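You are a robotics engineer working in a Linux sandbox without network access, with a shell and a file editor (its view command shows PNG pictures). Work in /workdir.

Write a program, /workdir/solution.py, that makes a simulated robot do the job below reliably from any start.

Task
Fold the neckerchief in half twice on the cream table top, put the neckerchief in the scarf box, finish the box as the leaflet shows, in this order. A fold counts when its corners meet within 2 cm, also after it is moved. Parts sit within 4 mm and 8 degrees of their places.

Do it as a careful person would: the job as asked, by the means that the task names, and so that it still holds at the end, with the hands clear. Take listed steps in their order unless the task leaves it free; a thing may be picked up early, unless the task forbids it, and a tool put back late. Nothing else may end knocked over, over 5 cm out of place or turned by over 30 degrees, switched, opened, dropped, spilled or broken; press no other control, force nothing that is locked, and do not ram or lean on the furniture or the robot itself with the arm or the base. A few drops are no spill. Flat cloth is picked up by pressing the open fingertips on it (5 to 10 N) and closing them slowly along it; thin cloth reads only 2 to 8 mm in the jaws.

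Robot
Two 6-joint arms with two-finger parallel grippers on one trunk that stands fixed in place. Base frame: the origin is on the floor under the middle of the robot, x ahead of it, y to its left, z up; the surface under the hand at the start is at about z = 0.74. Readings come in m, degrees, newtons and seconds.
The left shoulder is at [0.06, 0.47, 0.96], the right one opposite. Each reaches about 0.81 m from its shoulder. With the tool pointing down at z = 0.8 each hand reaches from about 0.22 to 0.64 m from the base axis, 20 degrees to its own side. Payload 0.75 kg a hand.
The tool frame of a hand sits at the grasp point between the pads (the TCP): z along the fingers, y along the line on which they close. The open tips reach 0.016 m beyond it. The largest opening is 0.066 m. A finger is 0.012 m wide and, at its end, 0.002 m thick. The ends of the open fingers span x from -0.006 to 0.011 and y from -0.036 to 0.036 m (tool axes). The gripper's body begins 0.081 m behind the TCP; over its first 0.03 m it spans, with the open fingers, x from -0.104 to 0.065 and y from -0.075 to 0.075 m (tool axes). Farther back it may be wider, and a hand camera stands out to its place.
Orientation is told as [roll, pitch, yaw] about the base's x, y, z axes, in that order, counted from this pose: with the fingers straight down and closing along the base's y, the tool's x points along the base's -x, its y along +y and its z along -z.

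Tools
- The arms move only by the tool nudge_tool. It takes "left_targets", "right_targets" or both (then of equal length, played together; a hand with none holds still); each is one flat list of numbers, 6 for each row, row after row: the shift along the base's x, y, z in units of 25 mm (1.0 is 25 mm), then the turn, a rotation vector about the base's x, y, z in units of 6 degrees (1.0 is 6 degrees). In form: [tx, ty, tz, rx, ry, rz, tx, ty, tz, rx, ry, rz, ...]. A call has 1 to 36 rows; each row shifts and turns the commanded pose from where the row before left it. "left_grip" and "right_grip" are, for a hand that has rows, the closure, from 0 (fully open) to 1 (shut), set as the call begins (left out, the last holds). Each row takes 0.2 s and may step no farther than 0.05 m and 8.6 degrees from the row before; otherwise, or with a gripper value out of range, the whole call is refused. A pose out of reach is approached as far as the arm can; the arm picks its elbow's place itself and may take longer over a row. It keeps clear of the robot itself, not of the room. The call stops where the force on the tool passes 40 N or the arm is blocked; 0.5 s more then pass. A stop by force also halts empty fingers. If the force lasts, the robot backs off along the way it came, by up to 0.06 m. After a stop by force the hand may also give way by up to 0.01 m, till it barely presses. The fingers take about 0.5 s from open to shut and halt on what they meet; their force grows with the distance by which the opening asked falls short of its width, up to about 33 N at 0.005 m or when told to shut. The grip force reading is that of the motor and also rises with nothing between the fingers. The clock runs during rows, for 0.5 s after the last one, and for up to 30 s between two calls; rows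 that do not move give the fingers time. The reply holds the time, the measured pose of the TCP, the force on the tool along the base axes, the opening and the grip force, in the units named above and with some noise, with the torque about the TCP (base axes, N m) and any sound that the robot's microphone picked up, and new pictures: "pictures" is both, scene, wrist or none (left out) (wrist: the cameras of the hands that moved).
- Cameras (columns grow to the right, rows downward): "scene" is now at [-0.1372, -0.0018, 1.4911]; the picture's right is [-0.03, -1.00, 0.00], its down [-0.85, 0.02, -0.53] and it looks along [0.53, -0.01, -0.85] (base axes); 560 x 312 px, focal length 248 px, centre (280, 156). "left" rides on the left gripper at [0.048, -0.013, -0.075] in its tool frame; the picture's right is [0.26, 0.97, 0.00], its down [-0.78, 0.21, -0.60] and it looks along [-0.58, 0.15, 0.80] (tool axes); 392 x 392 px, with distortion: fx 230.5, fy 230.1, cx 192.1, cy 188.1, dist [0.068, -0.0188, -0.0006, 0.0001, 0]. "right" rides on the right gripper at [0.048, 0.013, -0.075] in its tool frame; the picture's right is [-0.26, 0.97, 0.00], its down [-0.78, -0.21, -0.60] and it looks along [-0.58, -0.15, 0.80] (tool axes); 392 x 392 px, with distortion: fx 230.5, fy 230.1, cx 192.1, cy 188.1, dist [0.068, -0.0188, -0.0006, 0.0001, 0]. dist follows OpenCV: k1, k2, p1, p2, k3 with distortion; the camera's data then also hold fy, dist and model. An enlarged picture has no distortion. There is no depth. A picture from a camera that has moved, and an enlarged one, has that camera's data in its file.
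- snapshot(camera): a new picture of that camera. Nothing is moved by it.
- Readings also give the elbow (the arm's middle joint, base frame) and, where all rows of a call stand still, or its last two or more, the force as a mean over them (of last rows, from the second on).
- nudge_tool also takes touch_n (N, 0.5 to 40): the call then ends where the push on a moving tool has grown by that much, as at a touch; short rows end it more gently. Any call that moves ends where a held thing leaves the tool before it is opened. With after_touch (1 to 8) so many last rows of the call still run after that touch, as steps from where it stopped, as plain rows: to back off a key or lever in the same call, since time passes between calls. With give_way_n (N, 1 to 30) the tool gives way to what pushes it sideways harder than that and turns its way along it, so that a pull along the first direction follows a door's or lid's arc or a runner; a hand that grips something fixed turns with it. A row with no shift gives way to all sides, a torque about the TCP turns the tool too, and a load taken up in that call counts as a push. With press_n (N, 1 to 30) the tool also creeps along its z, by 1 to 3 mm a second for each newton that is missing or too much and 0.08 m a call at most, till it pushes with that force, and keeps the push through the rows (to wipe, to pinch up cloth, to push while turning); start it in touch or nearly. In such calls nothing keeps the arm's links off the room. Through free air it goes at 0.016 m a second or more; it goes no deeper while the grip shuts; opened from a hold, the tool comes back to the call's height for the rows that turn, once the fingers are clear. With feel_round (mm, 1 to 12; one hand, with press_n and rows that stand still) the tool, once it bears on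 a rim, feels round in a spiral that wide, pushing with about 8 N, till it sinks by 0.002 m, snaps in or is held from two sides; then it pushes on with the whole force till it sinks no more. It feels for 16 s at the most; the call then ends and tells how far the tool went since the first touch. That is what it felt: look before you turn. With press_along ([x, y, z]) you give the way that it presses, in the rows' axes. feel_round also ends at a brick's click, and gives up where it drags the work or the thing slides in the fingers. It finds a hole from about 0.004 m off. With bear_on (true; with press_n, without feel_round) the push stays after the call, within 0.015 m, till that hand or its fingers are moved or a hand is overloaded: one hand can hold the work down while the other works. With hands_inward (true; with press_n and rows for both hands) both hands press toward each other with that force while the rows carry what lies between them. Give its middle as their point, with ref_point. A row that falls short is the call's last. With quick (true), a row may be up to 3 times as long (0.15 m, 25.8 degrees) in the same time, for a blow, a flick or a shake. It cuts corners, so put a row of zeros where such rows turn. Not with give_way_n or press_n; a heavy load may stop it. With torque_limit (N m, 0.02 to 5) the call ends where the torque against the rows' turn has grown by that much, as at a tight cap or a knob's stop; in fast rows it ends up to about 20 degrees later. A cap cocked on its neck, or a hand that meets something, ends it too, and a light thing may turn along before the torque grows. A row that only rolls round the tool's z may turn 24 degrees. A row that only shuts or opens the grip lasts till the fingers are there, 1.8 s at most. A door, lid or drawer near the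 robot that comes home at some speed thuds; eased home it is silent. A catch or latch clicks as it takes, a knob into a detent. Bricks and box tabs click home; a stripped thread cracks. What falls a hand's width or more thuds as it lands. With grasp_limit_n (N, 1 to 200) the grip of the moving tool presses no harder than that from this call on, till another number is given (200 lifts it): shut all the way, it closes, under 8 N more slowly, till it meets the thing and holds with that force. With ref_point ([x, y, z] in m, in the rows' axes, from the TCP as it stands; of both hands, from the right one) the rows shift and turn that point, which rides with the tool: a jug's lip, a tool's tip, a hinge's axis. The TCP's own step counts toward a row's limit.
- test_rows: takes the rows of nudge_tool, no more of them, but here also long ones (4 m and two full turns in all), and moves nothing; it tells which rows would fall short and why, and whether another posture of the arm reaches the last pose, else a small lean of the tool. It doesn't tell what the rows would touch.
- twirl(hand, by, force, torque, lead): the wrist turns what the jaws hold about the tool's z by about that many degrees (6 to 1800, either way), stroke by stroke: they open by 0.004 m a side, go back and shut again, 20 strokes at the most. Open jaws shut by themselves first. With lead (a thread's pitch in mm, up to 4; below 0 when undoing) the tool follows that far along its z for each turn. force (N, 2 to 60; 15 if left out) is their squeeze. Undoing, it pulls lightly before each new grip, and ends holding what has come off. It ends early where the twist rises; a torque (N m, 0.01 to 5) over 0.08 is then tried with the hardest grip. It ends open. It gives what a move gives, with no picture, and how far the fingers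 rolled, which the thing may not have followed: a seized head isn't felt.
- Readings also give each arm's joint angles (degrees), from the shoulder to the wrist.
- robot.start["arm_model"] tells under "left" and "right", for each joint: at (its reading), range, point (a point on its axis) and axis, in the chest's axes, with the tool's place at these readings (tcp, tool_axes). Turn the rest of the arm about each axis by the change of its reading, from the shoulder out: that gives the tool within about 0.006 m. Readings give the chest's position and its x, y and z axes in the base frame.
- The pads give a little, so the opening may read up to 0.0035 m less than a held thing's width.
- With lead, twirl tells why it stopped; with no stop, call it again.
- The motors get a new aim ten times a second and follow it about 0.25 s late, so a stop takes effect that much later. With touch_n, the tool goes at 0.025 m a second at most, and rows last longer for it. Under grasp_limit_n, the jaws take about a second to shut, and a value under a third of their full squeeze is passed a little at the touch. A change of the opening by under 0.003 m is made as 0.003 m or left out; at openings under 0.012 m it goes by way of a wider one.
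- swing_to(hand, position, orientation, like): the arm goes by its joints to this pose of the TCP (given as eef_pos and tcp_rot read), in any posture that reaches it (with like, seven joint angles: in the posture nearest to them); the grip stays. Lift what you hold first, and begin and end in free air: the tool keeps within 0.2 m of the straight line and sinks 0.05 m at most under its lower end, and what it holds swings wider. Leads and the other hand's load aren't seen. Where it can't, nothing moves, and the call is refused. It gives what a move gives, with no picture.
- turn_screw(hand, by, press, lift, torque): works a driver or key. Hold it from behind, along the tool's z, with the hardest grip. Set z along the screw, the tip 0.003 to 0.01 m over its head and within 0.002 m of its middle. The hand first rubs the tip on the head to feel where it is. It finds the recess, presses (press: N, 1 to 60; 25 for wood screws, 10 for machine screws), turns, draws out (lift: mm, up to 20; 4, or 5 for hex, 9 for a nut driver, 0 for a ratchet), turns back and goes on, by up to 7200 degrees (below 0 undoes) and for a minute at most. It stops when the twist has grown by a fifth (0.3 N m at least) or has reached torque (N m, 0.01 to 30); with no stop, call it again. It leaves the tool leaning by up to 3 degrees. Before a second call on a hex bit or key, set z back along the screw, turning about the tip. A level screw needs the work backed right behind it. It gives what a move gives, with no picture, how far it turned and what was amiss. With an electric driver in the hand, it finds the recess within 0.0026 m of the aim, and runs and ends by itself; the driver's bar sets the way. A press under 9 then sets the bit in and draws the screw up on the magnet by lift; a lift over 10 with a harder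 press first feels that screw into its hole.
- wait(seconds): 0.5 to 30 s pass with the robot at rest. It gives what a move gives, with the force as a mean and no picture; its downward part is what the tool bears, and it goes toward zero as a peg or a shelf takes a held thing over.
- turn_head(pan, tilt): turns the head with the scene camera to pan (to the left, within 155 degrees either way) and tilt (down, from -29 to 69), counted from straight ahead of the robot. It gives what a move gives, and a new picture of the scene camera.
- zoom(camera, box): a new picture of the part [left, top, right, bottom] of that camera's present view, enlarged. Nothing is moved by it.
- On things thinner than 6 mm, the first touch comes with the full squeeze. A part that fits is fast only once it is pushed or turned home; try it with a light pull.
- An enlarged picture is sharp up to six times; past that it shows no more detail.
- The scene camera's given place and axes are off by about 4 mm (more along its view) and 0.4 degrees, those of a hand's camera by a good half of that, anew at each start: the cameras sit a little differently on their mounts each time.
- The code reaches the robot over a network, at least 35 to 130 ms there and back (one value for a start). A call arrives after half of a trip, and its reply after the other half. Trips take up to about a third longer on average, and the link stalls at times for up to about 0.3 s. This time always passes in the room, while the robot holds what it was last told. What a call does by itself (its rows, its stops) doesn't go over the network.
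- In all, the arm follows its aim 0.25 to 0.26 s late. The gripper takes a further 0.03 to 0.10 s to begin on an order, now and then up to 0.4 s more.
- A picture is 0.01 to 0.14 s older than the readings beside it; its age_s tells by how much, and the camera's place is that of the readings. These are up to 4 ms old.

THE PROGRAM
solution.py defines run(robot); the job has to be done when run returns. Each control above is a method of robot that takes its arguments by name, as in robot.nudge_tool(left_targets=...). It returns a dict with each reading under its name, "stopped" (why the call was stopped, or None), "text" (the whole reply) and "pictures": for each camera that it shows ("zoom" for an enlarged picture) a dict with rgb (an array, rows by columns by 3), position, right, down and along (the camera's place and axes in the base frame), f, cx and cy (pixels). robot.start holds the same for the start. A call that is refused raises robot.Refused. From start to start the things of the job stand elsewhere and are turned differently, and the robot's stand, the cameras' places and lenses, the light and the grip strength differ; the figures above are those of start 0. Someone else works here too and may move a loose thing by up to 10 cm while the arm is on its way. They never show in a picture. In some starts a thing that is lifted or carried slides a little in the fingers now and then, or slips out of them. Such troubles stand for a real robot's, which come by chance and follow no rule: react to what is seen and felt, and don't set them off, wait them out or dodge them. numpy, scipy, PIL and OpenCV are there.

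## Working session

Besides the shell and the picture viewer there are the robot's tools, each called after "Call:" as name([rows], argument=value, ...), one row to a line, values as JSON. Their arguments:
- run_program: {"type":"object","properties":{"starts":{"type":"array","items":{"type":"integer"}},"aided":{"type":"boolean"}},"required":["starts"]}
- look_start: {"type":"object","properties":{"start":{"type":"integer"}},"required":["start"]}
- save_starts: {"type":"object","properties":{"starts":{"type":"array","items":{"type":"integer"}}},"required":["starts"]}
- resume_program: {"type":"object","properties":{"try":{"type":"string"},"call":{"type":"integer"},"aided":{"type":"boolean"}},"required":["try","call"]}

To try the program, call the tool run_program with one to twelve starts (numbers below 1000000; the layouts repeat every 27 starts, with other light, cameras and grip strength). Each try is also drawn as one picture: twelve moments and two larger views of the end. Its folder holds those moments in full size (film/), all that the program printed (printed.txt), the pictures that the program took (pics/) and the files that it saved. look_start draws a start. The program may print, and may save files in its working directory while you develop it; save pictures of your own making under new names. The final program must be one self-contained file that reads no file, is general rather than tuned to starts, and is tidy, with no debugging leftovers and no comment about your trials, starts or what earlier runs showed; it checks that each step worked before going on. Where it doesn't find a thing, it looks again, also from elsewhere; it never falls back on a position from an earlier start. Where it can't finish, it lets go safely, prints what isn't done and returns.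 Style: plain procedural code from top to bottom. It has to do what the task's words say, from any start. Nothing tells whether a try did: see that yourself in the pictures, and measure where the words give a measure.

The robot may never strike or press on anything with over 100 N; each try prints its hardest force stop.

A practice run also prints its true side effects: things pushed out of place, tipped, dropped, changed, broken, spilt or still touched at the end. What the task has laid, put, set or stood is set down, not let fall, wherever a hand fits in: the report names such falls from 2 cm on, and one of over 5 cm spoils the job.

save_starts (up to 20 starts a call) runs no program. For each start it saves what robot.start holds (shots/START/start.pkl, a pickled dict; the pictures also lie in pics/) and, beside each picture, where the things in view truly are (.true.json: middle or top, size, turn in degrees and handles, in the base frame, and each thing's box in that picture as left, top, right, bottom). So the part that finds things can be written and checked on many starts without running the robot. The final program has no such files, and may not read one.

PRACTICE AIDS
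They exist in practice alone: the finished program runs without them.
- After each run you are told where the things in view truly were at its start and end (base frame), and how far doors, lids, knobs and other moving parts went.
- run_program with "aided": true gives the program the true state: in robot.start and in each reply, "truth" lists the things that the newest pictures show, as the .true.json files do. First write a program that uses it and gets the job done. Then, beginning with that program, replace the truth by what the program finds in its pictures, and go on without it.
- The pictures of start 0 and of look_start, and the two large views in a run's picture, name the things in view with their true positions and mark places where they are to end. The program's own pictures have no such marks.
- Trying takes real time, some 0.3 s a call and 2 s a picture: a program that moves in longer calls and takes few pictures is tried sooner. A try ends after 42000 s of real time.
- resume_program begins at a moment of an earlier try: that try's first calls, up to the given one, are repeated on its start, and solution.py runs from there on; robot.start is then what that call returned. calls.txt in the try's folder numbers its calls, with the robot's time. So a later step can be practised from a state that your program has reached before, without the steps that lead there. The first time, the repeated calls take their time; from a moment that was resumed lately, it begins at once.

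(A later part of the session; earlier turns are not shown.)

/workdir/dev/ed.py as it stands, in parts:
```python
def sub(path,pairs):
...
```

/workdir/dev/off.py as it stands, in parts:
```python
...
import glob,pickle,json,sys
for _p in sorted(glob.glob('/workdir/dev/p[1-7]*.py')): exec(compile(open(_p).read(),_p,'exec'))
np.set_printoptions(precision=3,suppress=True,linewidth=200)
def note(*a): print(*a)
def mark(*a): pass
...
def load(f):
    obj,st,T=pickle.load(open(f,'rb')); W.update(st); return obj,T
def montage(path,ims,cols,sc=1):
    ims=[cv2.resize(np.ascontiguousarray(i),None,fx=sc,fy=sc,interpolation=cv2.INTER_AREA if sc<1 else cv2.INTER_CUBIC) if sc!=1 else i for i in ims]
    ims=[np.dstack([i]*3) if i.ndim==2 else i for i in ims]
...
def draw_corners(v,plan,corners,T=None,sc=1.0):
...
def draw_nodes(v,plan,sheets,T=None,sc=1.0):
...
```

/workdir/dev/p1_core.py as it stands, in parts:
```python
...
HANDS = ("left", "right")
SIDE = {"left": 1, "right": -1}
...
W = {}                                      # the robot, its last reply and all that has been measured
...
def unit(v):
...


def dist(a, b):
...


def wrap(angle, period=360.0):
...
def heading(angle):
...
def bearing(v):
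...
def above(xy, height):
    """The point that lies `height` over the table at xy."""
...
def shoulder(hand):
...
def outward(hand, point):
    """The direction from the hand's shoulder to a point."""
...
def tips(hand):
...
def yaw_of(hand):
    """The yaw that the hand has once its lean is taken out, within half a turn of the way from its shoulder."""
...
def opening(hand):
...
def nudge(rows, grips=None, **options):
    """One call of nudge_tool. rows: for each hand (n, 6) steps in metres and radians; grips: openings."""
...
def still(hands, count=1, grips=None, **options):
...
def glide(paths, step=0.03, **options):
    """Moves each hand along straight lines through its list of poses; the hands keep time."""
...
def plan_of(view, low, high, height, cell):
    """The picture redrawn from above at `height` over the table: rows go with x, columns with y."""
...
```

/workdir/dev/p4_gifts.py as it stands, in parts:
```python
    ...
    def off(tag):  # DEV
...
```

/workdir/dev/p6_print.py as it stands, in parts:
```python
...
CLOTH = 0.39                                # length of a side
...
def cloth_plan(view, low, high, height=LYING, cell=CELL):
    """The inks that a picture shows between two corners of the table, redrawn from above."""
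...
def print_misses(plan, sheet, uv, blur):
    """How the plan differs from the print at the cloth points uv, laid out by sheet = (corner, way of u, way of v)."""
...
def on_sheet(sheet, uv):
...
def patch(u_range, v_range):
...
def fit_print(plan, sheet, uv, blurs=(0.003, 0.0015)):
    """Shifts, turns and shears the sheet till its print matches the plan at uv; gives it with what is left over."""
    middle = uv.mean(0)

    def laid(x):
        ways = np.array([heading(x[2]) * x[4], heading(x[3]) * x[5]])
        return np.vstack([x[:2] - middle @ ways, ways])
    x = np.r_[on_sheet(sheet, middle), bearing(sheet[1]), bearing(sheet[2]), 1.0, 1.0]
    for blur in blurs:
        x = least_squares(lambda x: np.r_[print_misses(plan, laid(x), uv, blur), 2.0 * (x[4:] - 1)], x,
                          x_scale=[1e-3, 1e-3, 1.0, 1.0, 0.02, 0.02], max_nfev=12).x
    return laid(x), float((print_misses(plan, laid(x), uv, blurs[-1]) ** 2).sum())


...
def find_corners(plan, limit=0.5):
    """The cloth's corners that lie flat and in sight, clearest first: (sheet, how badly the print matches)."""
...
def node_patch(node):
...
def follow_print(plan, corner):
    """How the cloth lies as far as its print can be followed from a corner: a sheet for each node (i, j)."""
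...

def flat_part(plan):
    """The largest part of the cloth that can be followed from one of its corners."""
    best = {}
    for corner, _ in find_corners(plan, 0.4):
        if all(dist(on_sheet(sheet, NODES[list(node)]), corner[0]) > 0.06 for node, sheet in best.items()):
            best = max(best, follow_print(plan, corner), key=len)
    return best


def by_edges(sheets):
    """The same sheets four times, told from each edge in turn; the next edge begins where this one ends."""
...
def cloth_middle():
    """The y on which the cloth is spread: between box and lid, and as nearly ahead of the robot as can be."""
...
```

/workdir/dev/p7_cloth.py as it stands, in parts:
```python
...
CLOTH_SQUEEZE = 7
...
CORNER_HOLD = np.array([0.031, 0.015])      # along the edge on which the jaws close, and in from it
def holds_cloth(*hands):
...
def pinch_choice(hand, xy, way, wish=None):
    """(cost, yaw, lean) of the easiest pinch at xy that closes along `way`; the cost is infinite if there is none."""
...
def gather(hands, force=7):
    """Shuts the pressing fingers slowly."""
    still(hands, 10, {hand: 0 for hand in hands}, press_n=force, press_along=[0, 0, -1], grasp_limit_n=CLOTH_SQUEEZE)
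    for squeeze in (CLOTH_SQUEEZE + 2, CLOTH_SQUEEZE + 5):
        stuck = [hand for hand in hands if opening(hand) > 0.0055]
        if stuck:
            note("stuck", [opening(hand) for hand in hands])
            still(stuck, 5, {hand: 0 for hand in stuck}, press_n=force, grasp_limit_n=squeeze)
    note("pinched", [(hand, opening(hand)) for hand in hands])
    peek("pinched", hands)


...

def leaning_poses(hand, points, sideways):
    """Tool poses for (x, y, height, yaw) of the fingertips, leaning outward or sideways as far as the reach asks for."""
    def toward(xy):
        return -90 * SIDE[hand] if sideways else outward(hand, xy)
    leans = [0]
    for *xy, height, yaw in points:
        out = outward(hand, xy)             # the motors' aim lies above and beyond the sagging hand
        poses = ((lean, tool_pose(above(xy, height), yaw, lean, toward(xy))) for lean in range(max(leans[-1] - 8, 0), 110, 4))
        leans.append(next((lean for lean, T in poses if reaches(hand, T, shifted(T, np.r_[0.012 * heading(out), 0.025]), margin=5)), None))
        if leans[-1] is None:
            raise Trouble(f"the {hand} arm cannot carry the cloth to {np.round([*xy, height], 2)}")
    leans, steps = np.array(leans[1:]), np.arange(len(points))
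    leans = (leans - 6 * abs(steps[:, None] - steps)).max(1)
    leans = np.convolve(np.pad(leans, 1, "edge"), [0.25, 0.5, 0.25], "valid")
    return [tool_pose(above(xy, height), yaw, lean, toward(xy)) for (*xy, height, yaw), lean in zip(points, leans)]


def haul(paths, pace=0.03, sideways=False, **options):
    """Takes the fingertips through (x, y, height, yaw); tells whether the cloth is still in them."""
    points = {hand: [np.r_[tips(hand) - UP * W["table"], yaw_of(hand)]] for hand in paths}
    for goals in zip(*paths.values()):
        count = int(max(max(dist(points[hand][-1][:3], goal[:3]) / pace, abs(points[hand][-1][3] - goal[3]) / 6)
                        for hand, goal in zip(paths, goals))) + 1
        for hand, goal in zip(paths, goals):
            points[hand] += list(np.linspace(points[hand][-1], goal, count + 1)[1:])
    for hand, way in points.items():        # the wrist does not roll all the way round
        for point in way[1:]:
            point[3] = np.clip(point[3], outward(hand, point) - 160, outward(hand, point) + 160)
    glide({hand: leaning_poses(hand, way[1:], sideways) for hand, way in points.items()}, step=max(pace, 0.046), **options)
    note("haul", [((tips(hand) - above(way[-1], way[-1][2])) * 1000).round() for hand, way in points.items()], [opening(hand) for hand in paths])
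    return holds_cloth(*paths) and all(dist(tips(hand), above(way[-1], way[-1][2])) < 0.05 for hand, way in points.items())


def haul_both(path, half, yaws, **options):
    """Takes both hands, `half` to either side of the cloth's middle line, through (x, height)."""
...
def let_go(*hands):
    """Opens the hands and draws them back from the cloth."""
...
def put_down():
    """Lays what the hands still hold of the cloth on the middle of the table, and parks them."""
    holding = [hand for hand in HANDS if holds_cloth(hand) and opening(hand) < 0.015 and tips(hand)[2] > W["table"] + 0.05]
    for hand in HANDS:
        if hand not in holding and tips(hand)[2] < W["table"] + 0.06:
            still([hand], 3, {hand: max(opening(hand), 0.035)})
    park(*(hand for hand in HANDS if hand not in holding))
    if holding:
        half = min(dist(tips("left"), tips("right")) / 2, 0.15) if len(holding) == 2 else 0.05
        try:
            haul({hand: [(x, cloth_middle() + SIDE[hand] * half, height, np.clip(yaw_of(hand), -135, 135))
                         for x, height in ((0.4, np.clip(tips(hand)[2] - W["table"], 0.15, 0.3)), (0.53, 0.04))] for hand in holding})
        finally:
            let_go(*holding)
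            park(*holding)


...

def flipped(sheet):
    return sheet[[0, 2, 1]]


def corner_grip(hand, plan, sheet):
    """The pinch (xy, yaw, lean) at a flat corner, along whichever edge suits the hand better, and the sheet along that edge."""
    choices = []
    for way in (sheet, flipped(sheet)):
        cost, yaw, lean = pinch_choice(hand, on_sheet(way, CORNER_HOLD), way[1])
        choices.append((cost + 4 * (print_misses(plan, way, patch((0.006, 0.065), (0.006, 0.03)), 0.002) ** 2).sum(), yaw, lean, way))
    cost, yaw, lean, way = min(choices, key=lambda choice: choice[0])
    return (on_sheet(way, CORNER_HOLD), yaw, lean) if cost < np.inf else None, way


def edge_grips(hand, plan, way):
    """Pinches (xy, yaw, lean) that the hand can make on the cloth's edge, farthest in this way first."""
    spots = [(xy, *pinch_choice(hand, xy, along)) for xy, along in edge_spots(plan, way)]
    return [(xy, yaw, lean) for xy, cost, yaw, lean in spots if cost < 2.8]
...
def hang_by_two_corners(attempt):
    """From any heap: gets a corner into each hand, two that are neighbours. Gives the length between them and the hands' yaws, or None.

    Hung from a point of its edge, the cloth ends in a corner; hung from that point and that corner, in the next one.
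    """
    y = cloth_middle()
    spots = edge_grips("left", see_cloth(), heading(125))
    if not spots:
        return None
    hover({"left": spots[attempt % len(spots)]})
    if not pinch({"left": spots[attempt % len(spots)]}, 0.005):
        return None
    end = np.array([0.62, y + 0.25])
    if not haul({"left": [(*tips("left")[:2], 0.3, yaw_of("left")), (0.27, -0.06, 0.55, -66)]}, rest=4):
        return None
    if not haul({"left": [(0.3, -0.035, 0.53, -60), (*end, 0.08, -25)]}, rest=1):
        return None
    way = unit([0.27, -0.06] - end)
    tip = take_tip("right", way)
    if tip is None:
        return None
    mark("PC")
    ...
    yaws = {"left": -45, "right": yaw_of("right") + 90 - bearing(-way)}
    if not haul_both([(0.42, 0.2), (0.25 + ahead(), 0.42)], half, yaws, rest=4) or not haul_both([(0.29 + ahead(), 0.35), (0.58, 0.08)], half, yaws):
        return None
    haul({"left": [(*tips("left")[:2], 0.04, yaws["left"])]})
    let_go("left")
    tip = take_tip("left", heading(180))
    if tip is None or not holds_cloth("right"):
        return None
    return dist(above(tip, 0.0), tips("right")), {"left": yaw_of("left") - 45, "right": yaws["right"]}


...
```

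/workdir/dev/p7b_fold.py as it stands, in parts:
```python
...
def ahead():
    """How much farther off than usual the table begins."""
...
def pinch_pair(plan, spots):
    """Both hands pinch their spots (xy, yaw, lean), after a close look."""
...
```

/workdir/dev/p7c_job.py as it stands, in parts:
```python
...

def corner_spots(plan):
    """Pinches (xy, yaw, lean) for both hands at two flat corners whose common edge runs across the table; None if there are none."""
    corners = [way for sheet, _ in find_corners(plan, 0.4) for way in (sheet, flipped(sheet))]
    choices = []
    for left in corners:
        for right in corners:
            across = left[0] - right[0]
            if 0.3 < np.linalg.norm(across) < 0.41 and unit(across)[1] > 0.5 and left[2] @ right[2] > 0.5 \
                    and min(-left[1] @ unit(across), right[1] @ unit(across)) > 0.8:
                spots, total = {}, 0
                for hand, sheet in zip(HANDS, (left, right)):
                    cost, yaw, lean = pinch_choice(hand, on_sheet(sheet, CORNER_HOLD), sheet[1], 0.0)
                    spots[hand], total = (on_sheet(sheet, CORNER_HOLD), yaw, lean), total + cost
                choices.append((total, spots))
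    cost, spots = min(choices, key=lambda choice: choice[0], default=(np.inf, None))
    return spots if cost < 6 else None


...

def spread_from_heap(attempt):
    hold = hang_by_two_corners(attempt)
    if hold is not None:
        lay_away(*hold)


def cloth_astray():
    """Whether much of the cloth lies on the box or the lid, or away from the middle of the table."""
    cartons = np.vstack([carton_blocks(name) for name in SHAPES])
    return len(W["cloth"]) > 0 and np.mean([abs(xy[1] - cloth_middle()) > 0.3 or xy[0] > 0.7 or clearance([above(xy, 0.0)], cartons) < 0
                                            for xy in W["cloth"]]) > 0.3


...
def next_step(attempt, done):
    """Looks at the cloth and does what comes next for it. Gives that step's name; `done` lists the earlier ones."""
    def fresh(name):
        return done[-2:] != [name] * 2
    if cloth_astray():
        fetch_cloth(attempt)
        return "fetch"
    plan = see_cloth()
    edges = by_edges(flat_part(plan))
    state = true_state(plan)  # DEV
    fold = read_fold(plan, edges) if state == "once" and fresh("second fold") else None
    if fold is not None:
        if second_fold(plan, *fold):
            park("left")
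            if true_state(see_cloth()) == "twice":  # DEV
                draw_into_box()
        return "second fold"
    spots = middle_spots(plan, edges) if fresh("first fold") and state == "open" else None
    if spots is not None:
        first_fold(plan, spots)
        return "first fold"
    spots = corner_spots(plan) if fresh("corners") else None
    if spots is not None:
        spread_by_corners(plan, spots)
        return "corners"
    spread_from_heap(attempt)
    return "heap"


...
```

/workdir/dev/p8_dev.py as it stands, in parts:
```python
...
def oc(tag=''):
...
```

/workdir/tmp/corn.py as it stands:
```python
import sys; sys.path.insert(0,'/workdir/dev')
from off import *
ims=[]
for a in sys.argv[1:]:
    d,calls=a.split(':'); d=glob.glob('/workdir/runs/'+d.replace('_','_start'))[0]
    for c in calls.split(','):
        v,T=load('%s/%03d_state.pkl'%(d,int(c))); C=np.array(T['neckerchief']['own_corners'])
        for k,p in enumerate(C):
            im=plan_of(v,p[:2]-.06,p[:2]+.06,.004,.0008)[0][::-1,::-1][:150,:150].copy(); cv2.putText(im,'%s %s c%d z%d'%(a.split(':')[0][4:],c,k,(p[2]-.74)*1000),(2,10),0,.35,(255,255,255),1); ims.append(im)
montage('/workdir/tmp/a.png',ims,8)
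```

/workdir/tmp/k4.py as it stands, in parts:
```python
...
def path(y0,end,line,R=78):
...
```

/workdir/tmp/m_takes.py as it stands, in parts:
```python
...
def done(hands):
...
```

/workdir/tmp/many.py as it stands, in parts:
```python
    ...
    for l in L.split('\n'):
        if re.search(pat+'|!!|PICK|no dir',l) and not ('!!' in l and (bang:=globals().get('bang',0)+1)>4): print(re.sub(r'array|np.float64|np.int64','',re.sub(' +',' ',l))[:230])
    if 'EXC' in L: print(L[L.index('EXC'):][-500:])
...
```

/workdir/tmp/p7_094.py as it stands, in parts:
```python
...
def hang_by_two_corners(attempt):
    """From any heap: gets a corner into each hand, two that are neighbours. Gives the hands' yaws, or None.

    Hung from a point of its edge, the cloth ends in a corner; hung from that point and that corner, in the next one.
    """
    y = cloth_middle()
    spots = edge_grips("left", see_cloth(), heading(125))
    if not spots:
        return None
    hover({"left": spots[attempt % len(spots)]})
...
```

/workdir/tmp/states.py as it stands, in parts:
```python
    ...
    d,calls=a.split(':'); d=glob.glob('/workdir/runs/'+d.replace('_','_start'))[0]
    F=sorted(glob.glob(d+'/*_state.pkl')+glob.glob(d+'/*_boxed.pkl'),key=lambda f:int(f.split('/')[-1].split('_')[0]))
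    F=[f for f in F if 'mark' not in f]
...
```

View /workdir/tmp/a.png

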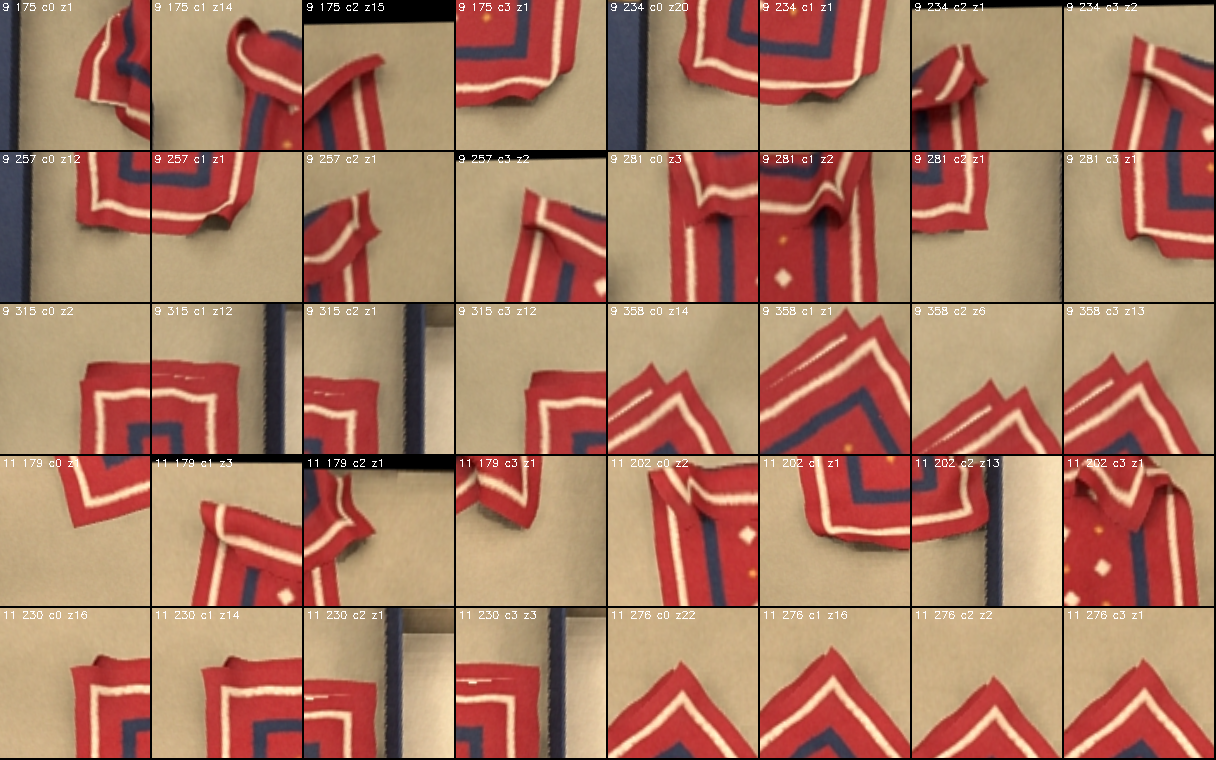

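```bash
cd /workdir && f(){ sed -E 's/array|np.float64|np.int64//g; s/ +/ /g; s/([0-9]\.[0-9]{4})[0-9]+/\1/g' | cut -d' ' -f2- | cut -c1-130; }; awk '{n=substr($2,2)+0} n>=388&&n<=471' runs/095_start12/log.txt | grep -vE "down|MARK|MEET|gift" | f; cat > tmp/tips.py <<'E'
import sys; sys.path.insert(0,'/workdir/dev')
from off import *
ims=[]
for s in sys.argv[2:]:
    F=sorted(glob.glob('/workdir/runs/%s_start%s/*_tip.pkl'%(sys.argv[1],s)))
    for f in F[:2]:
        (v,corners,spot),T=load(f); y=cloth_middle(); plan=cloth_plan(v,np.array([.2,y-.3]),np.array([.72,y+.3])); sc=.6
        im=draw_corners(v,plan,[],T,sc); q=(spot[0]-plan['low'])/(.0015/sc); cv2.circle(im,(int(im.shape[1]-1-q[1]),int(im.shape[0]-1-q[0])),4,(0,255,0),1); cv2.putText(im,s+' '+f.split('/')[-1][:3],(3,14),0,.45,(0,0,255),1); ims.append(im)
montage('/workdir/tmp/a.png',ims,6)
E
python3 tmp/tips.py 095 0 1 5 6 9 11 12 16 21 23 24 2
```

```text
#388 STATE [ 0.542 0.032 0.796 0.46 -0.004 0.741 0.329 0.08 0.747 0.549 0.044 0.74 ] 0.18
#399 pressed [([ 3.363, -1.311, 2. ])]
#400 pinched [('left', 0.0)]
#401 lifted [0.0]
#401 STEP heap
#411 STATE [ 0.557 0.021 0.798 0.464 -0.003 0.741 0.337 0.055 0.748 0.561 0.035 0.74 ] 0.18
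#422 pressed [([ 2.13 , -0.989, 1.845])]
#423 stuck [0.0155]
#424 stuck [0.0135]
#425 pinched [('left', 0.0135)]
#426 lifted [0.0035]
#427 haul [([11., -8., 14.])] [0.0032]
#428 haul [([-10., 6., 2.])] [0.003]
#429 STEP heap
#430 haul [([-2., 0., 1.])] [0.003]
#441 STATE [ 0.465 0.125 0.741 0.445 -0.067 0.743 0.479 0.09 0.741 0.474 0.008 0.771] 0.17
#452 pressed [([ 1.747, -1.533, 3.452])]
#453 stuck [0.0225]
#454 stuck [0.017]
#455 pinched [('left', 0.0057)]
#456 lifted [0.0047]
#457 haul [([12., -9., 11.])] [0.0047]
#458 haul [([-8., 6., 7.])] [0.0045]
#459 STEP heap
#460 haul [([-5., -1., -2.])] [0.0045]
#471 STATE [ 0.513 -0.009 0.741 0.431 -0.015 0.755 0.507 0.066 0.767 0.479 0.099 0.742] 0.14
```

View /workdir/tmp/a.png

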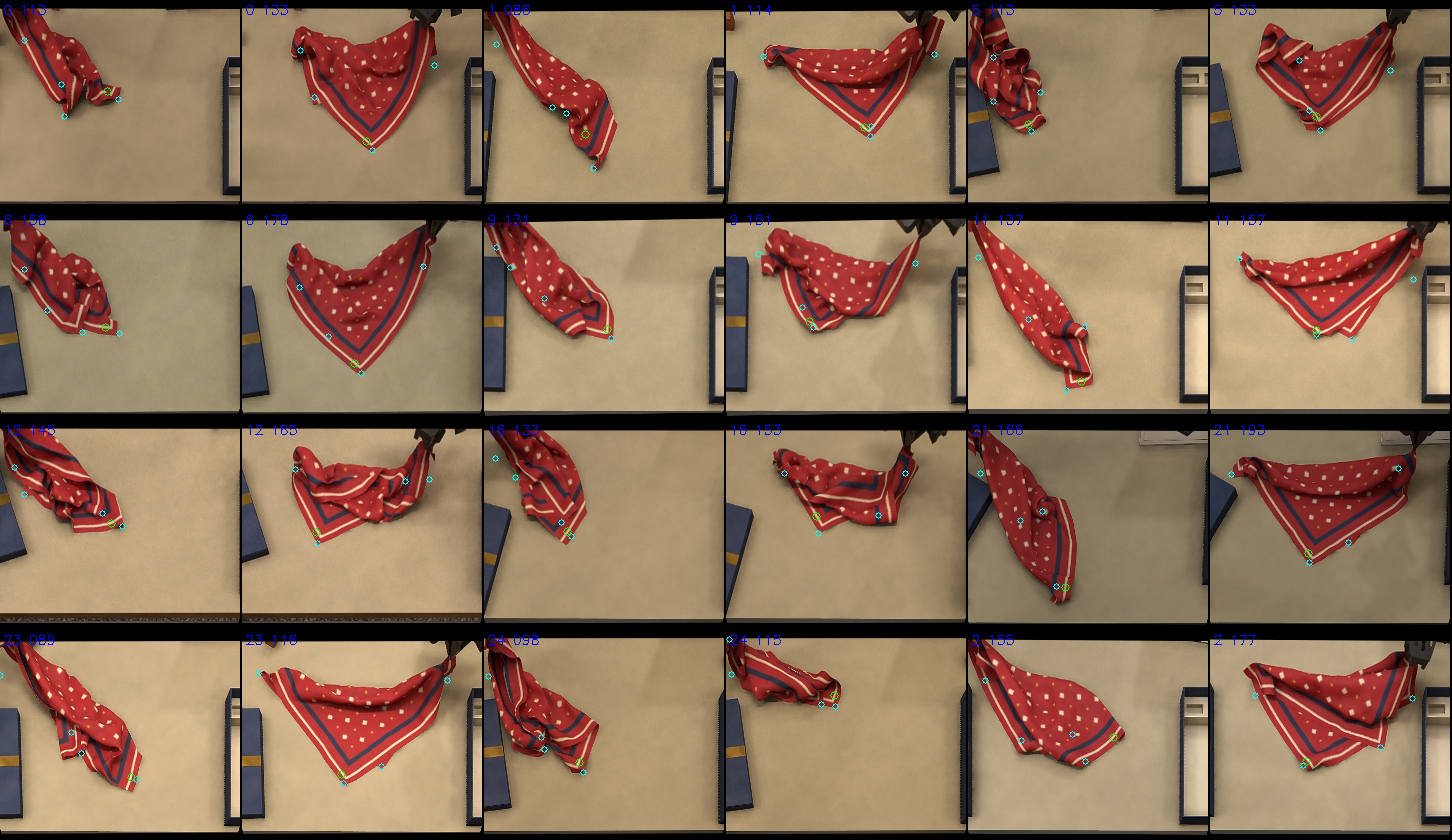

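```bash
cd /workdir && python3 - <<'E'
import sys; sys.path.insert(0,'/workdir/dev')
from off import *
ims=[]
for f in ('runs/095_start1/284_state.pkl','runs/095_start0/183_state.pkl'):
    v,T=load(f); y=cloth_middle(); plan=cloth_plan(v,np.array([.2,y-.3]),np.array([.68,y+.3]))
    ims.append(plan_of(v,(.22,-.28),(.48,.2),.003,.0008)[0][::-1,::-1])
    c=find_corners(plan,.6)[0][0]; S=follow_print(plan,c)
    for n in ((0,2),(0,3),(0,4)): print(n,fit_print(plan,S[(1,n[1])],node_patch(n),(.004,.002)))
montage('tmp/a.png',ims,2)
E
```

```text
(0, 2) (array([[ 0.427,  0.118],
       [-0.908,  0.419],
       [ 0.043, -1.006]]), 0.12011646561017195)
(0, 3) (array([[ 0.437,  0.119],
       [-0.915,  0.38 ],
       [-0.015, -1.004]]), 0.09742987282247025)
(0, 4) (array([[ 0.435,  0.13 ],
       [-0.944,  0.238],
       [-0.002, -1.008]]), 0.12071477008903816)
(0, 2) (array([[ 0.455, -0.226],
       [-0.201,  0.991],
       [-0.983, -0.088]]), 0.03338124168414735)Traceback (most recent call last):
  File "<stdin>", line 8, in <module>
KeyError: (1, 3)
```

View /workdir/tmp/a.png

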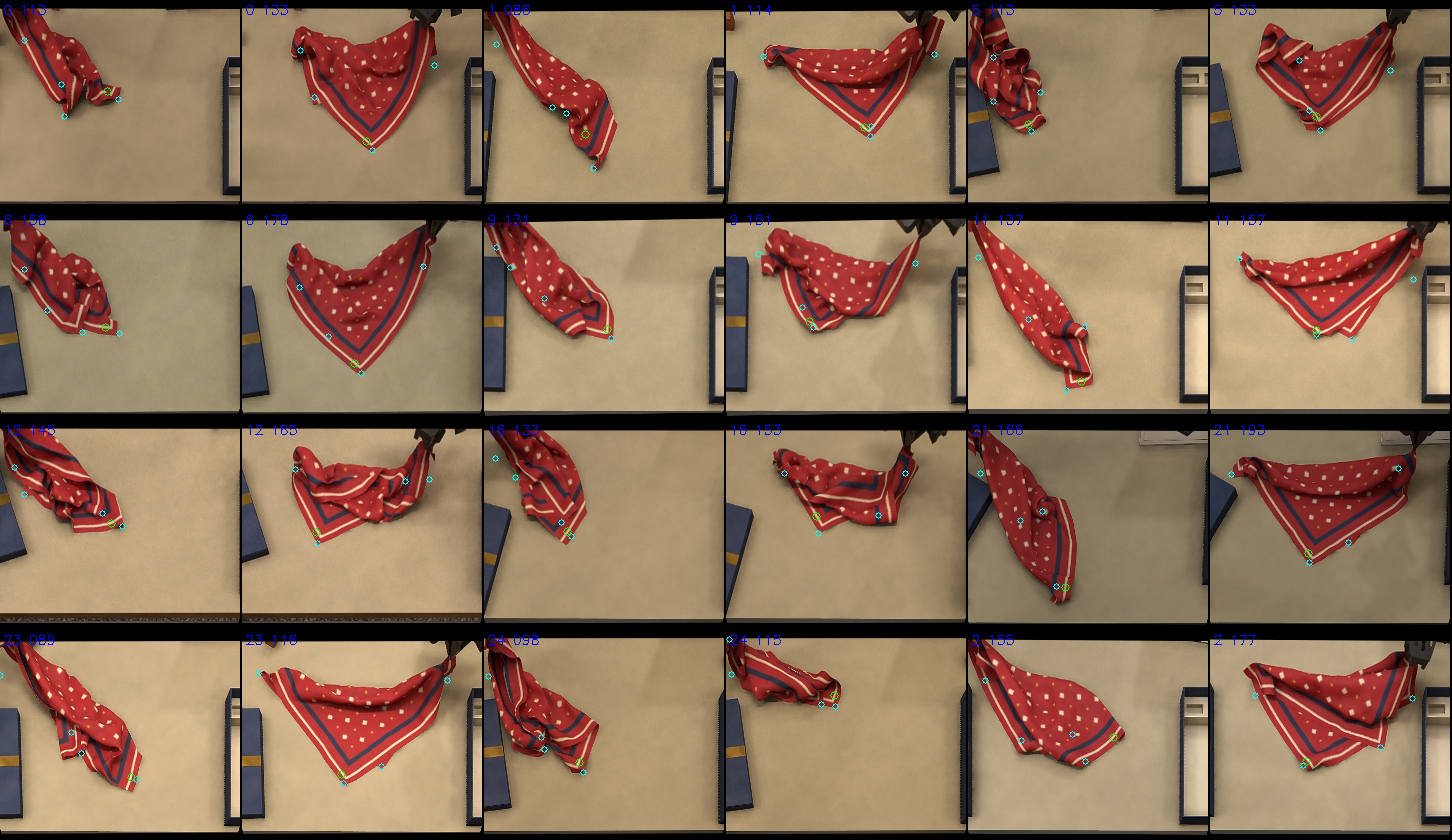

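```bash
cd /workdir
cat > tmp/e1.py <<'E'
import sys; sys.path.insert(0,'/workdir/dev')
from ed import sub
sub('p6_print.py',[
('''    x = np.r_[on_sheet(sheet, middle), bearing(sheet[1]), bearing(sheet[2]), 1.0, 1.0]
    for blur in blurs:
        x = least_squares(lambda x: np.r_[print_misses(plan, laid(x), uv, blur), 2.0 * (x[4:] - 1)], x,
''','''    x = guess = np.r_[on_sheet(sheet, middle), bearing(sheet[1]), bearing(sheet[2]), 1.0, 1.0]
    for blur in blurs:
        x = least_squares(lambda x: np.r_[print_misses(plan, laid(x), uv, blur), (x - guess) * [12, 12, 0.008, 0.008, 2, 2]], x,
'''),
('''def flat_part(plan):''','''def flipped(sheet):
    return sheet[[0, 2, 1]]


def follow_edge(plan, sheet):
    """How the border lies as far as it can be followed from a corner along its first edge: (length, sheet)."""
    found = [(0.04, sheet)]
    for u in np.arange(0.06, 0.33, 0.02):
        fit, miss = fit_print(plan, found[-1][1], patch((u - 0.03, u + 0.03), (0.006, 0.056)), (0.004, 0.002))
        if miss < 0.25 and dist(on_sheet(fit, (u, 0.02)), on_sheet(found[-1][1], (u, 0.02))) < 0.012:
            found.append((u, np.array([on_sheet(fit, (u, 0)) - u * unit(fit[1]), unit(fit[1]), fit[2]])))
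        elif u > found[-1][0] + 0.07:
            break
    return found[1:]


def flat_part(plan, corners):'''),
('''    for corner, _ in find_corners(plan, 0.4):
        if all(''','''    for corner in corners:
        if all('''),
])
sub('p7_cloth.py',[
(('def flipped(sheet):','def corner_grip'),''),
('''    for squeeze in (CLOTH_SQUEEZE + 2, CLOTH_SQUEEZE + 5):
        stuck = [hand for hand in hands if opening(hand) > 0.0055]
        if stuck:
            note("stuck", [opening(hand) for hand in hands])
            still(stuck, 5, {hand: 0 for hand in stuck}, press_n=force, grasp_limit_n=squeeze)
''','''    stuck = [hand for hand in hands if opening(hand) > 0.0055]
    if stuck:
        note("stuck", [opening(hand) for hand in hands])
        still(stuck, 5, dict.fromkeys(stuck, 0), press_n=force, grasp_limit_n=CLOTH_SQUEEZE + 2)
'''),
(('def leaning_poses(','    leans = [0]'),'''def leaning_poses(hand, points):
    """Tool poses for (x, y, height, yaw) of the fingertips, leaning outward as far as the reach asks for."""
'''),
('''lean, toward(xy))) for lean in range(max''','''lean, out)) for lean in range(max'''),
('''yaw, lean, toward(xy)) for (*xy''','''yaw, lean, outward(hand, xy)) for (*xy'''),
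('def haul(paths, pace=0.03, sideways=False, **options):','def haul(paths, brisk=False, **options):'),
('goal[:3]) / pace,','goal[:3]) / 0.03,'),
('''    glide({hand: leaning_poses(hand, way[1:], sideways) for hand, way in points.items()}, step=max(pace, 0.046), **options)
''','''    poses = {hand: leaning_poses(hand, way[1:]) for hand, way in points.items()}
    if brisk:
        glide({hand: way[::-3][::-1] for hand, way in poses.items()}, 0.125, quick=True, **options)
    else:
        glide(poses, 0.046, **options)
'''),
('''for x, height in ((0.4, np.clip(tips(hand)[2] - W["table"], 0.15, 0.3)), (0.53, 0.04))]''','''for x, height in ((0.36, np.clip(tips(hand)[2] - W["table"], 0.15, 0.3)), (0.46, 0.04))]'''),
('''Gives the length between them and the hands' yaws, or None.''','''Gives the hands' yaws, or None.'''),
('''    end = np.array([0.62, y + 0.25])
''','''    end = np.array([0.54, y + 0.21] if attempt % 2 else [0.62, y + 0.25])
'''),
(('''    return dist(above(tip, 0.0), tips("right")), {''',None),'''    return {"left": yaw_of("left") + 90 - bearing(tips("left") - tips("right")), "right": yaws["right"]}


def pull_taut(most):
    """Takes the hands apart up to this distance, but gives way as soon as the cloth holds them back. Gives half the distance."""
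    def apart(step):
        nudge({hand: [[0, SIDE[hand] * step / 2, 0, 0, 0, 0], np.zeros(6)] for hand in HANDS})
        return tips("left")[1] - tips("right")[1]
    widths = [apart(0.012)]
    while widths[-1] < most - 0.008 and len(widths) < 9:
        widths.append(apart(0.012))
        if widths[-1] - widths[-2] < 0.006:
            widths.append(apart(-0.026))
            break
    note("taut", np.array(widths) * 1000)
    return widths[-1] / 2


SPREAD_LAY = [(0.26, 0.372), (0.5, 0.33), (0.71, 0.26), (0.87, 0.17), (0.96, 0.08)]     # share of the way and height


def lay_flat(half, yaws, toward):
    """Lets the cloth hang from two points of one edge and lays it out briskly, toward the robot or away from it.

    The cloth has to trail on the side on which it leaves the fingers, or the held hem ends rolled over.
    """
    near = 0.265 + ahead()
    far = min(shoulder("left")[0] + np.sqrt(0.7 ** 2 - (shoulder("left")[1] + abs(cloth_middle()) - half) ** 2), near + 0.39)
    start, end = (far, near) if toward else (near - 0.02, far)
    if haul_both([(start, 0.42), (start, 0.398)], half, yaws, rest=6):
        oc("hang1")
        mark("hang1")
        path = [(start + share * (end - start), height) for share, height in SPREAD_LAY] + [(end, 0.018 if toward else 0.035)]
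        if haul_both(path, half, yaws, brisk=True, rest=2):
            let_go(*HANDS)
'''),
])
sub('p7c_job.py',[
(('def corner_spots(plan):','def cloth_astray():'),'''def edge_holds(plan, corner, corners):
    """Where the edge that begins at a flat corner can be pinched: (length from the corner, sheet)."""
    holds = [(CORNER_HOLD[0], corner)] + follow_edge(plan, corner)
    for other in corners:
        way = unit(other[0] - corner[0])
        if 0.3 < dist(other[0], corner[0]) < 0.41 and other[2] @ corner[2] > 0.5 and min(corner[1] @ way, -other[1] @ way) > 0.8:
            return holds + [(CLOTH - CORNER_HOLD[0], np.array([on_sheet(other, (CLOTH, 0)), -other[1], other[2]]))]
    return holds


def edge_pair(plan, corners):
    """Pinches (xy, yaw, lean) for both hands on one edge, as far apart as can be, with the length of edge between them
    and the way in which the cloth lies from it; None if there are none."""
    ways, best = [way for sheet in corners for way in (sheet, flipped(sheet))], (0.17, None)
    for corner in ways:
        holds = edge_holds(plan, corner, ways)
        if holds[-1][0] - holds[0][0] < best[0]:
            continue
        pinches = {hand: [(u, xy, *pinch_choice(hand, xy, sheet[1], wrap(bearing(sheet[1]) - 90, 180)))
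                          for u, sheet in holds for xy in [on_sheet(sheet, (u, CORNER_HOLD[1]))]] for hand in HANDS}
        for u, left, cost, *left_grip in pinches["left"]:
            for v, right, more, *right_grip in pinches["right"]:
                score = abs(u - v) - 0.008 * (cost + more) + 0.03 * (unit(left - right)[1] - 1)
                if score > best[0] and left[1] > right[1] and dist(left, right) > 0.19:
                    best = score, ({"left": (left, *left_grip), "right": (right, *right_grip)}, abs(u - v), corner[2])
    return best[1]


def spread_by_edge(plan, spots, length, inward):
    if pinch_pair(plan, spots):
        line, half = bearing(spots["left"][0] - spots["right"][0]), (length - 0.036) / 2
        yaws = {hand: 180 * round((yaw + 90 - line) / 180) for hand, (_, yaw, _) in spots.items()}
        note("edge pair", length, line, yaws)
        if haul_both([(np.clip(tips("left")[0] / 2 + tips("right")[0] / 2, 0.35, 0.5), 0.2)], half, yaws):
            lay_flat(half, yaws, inward @ heading(line - 90) > 0)


def spread_from_heap(attempt):
    yaws = hang_by_two_corners(attempt)
    if yaws is not None and haul_both([(0.48, 0.15), (0.48, 0.28)], 0.112, yaws):
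        half = pull_taut(0.29)
        if holds_cloth(*HANDS):
            lay_flat(half, yaws, True)


'''),
('''    edges = by_edges(flat_part(plan))
''','''    corners = [sheet for sheet, _ in find_corners(plan, 0.4)]
    edges = by_edges(flat_part(plan, corners))
    note("NODES", len(corners), len(edges[0]))
'''),
('''if fresh("first fold") and state == "open" else None''','''if fresh("first fold") and len(edges[0]) >= (40 if done[-1:] == ["edge"] else 44) else None'''),
(('''    spots = corner_spots(plan) if''','''    spread_from_heap(attempt)
    return "heap"'''),'''    pair = edge_pair(plan, corners) if done[-3:] != ["edge"] * 3 else None
    if pair is not None:
        spread_by_edge(plan, *pair)
        return "edge"
'''),
])
E
python3 tmp/e1.py; cat > tmp/pairs.py <<'E'
import sys,time; sys.path.insert(0,'/workdir/dev')
from off import *; import off
off.note=lambda *a:0
ims=[]
for a in sys.argv[3:]:
    d,calls=a.split(':'); d=glob.glob('/workdir/runs/'+d.replace('_','_start'))[0]
    F=sorted(glob.glob(d+'/*_state.pkl'),key=lambda f:int(f.split('/')[-1].split('_')[0]))
    for c in calls.split(','):
        f=F[int(c[1:])] if c[0]=='i' else d+'/%03d_state.pkl'%int(c)
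        v,T=load(f); y=cloth_middle(); plan=cloth_plan(v,np.array([.2,y-.3]),np.array([.68,y+.3])); t=time.time(); sc=float(sys.argv[2])
        corners=[s for s,_ in find_corners(plan,.4)]; S=flat_part(plan,corners); pair=edge_pair(plan,corners)
        im=draw_nodes(v,plan,S,T,sc)
        def px(p): q=(np.asarray(p)[:2]-plan['low'])/(.0015/sc); return (int(im.shape[1]-1-q[1]),int(im.shape[0]-1-q[0]))
        if pair:
            for h,col in zip(HANDS,((0,0,255),(255,255,0))): cv2.circle(im,px(pair[0][h][0]),6,col,2)
        cv2.putText(im,'%s %s n%d c%d %s %.0fs'%(a.split(':')[0][4:],f.split('/')[-1][:-10],len(S),len(corners),'%.2f'%pair[1] if pair else '-',time.time()-t),(3,im.shape[0]-6),0,.45,(0,0,255),1); ims.append(im)
montage('/workdir/tmp/a.png',ims,int(sys.argv[1]))
E
python3 tmp/pairs.py 5 .62 095_0:155,245,183 095_1:136,196,284 095_2:308,394 095_5:214 095_6:203,258 095_9:175,281 095_11:179,202 095_12:190,251 095_16:237 095_21:217,279 095_23:138,163,190 095_24:160 095_2:421
```

```text
(no output)
```

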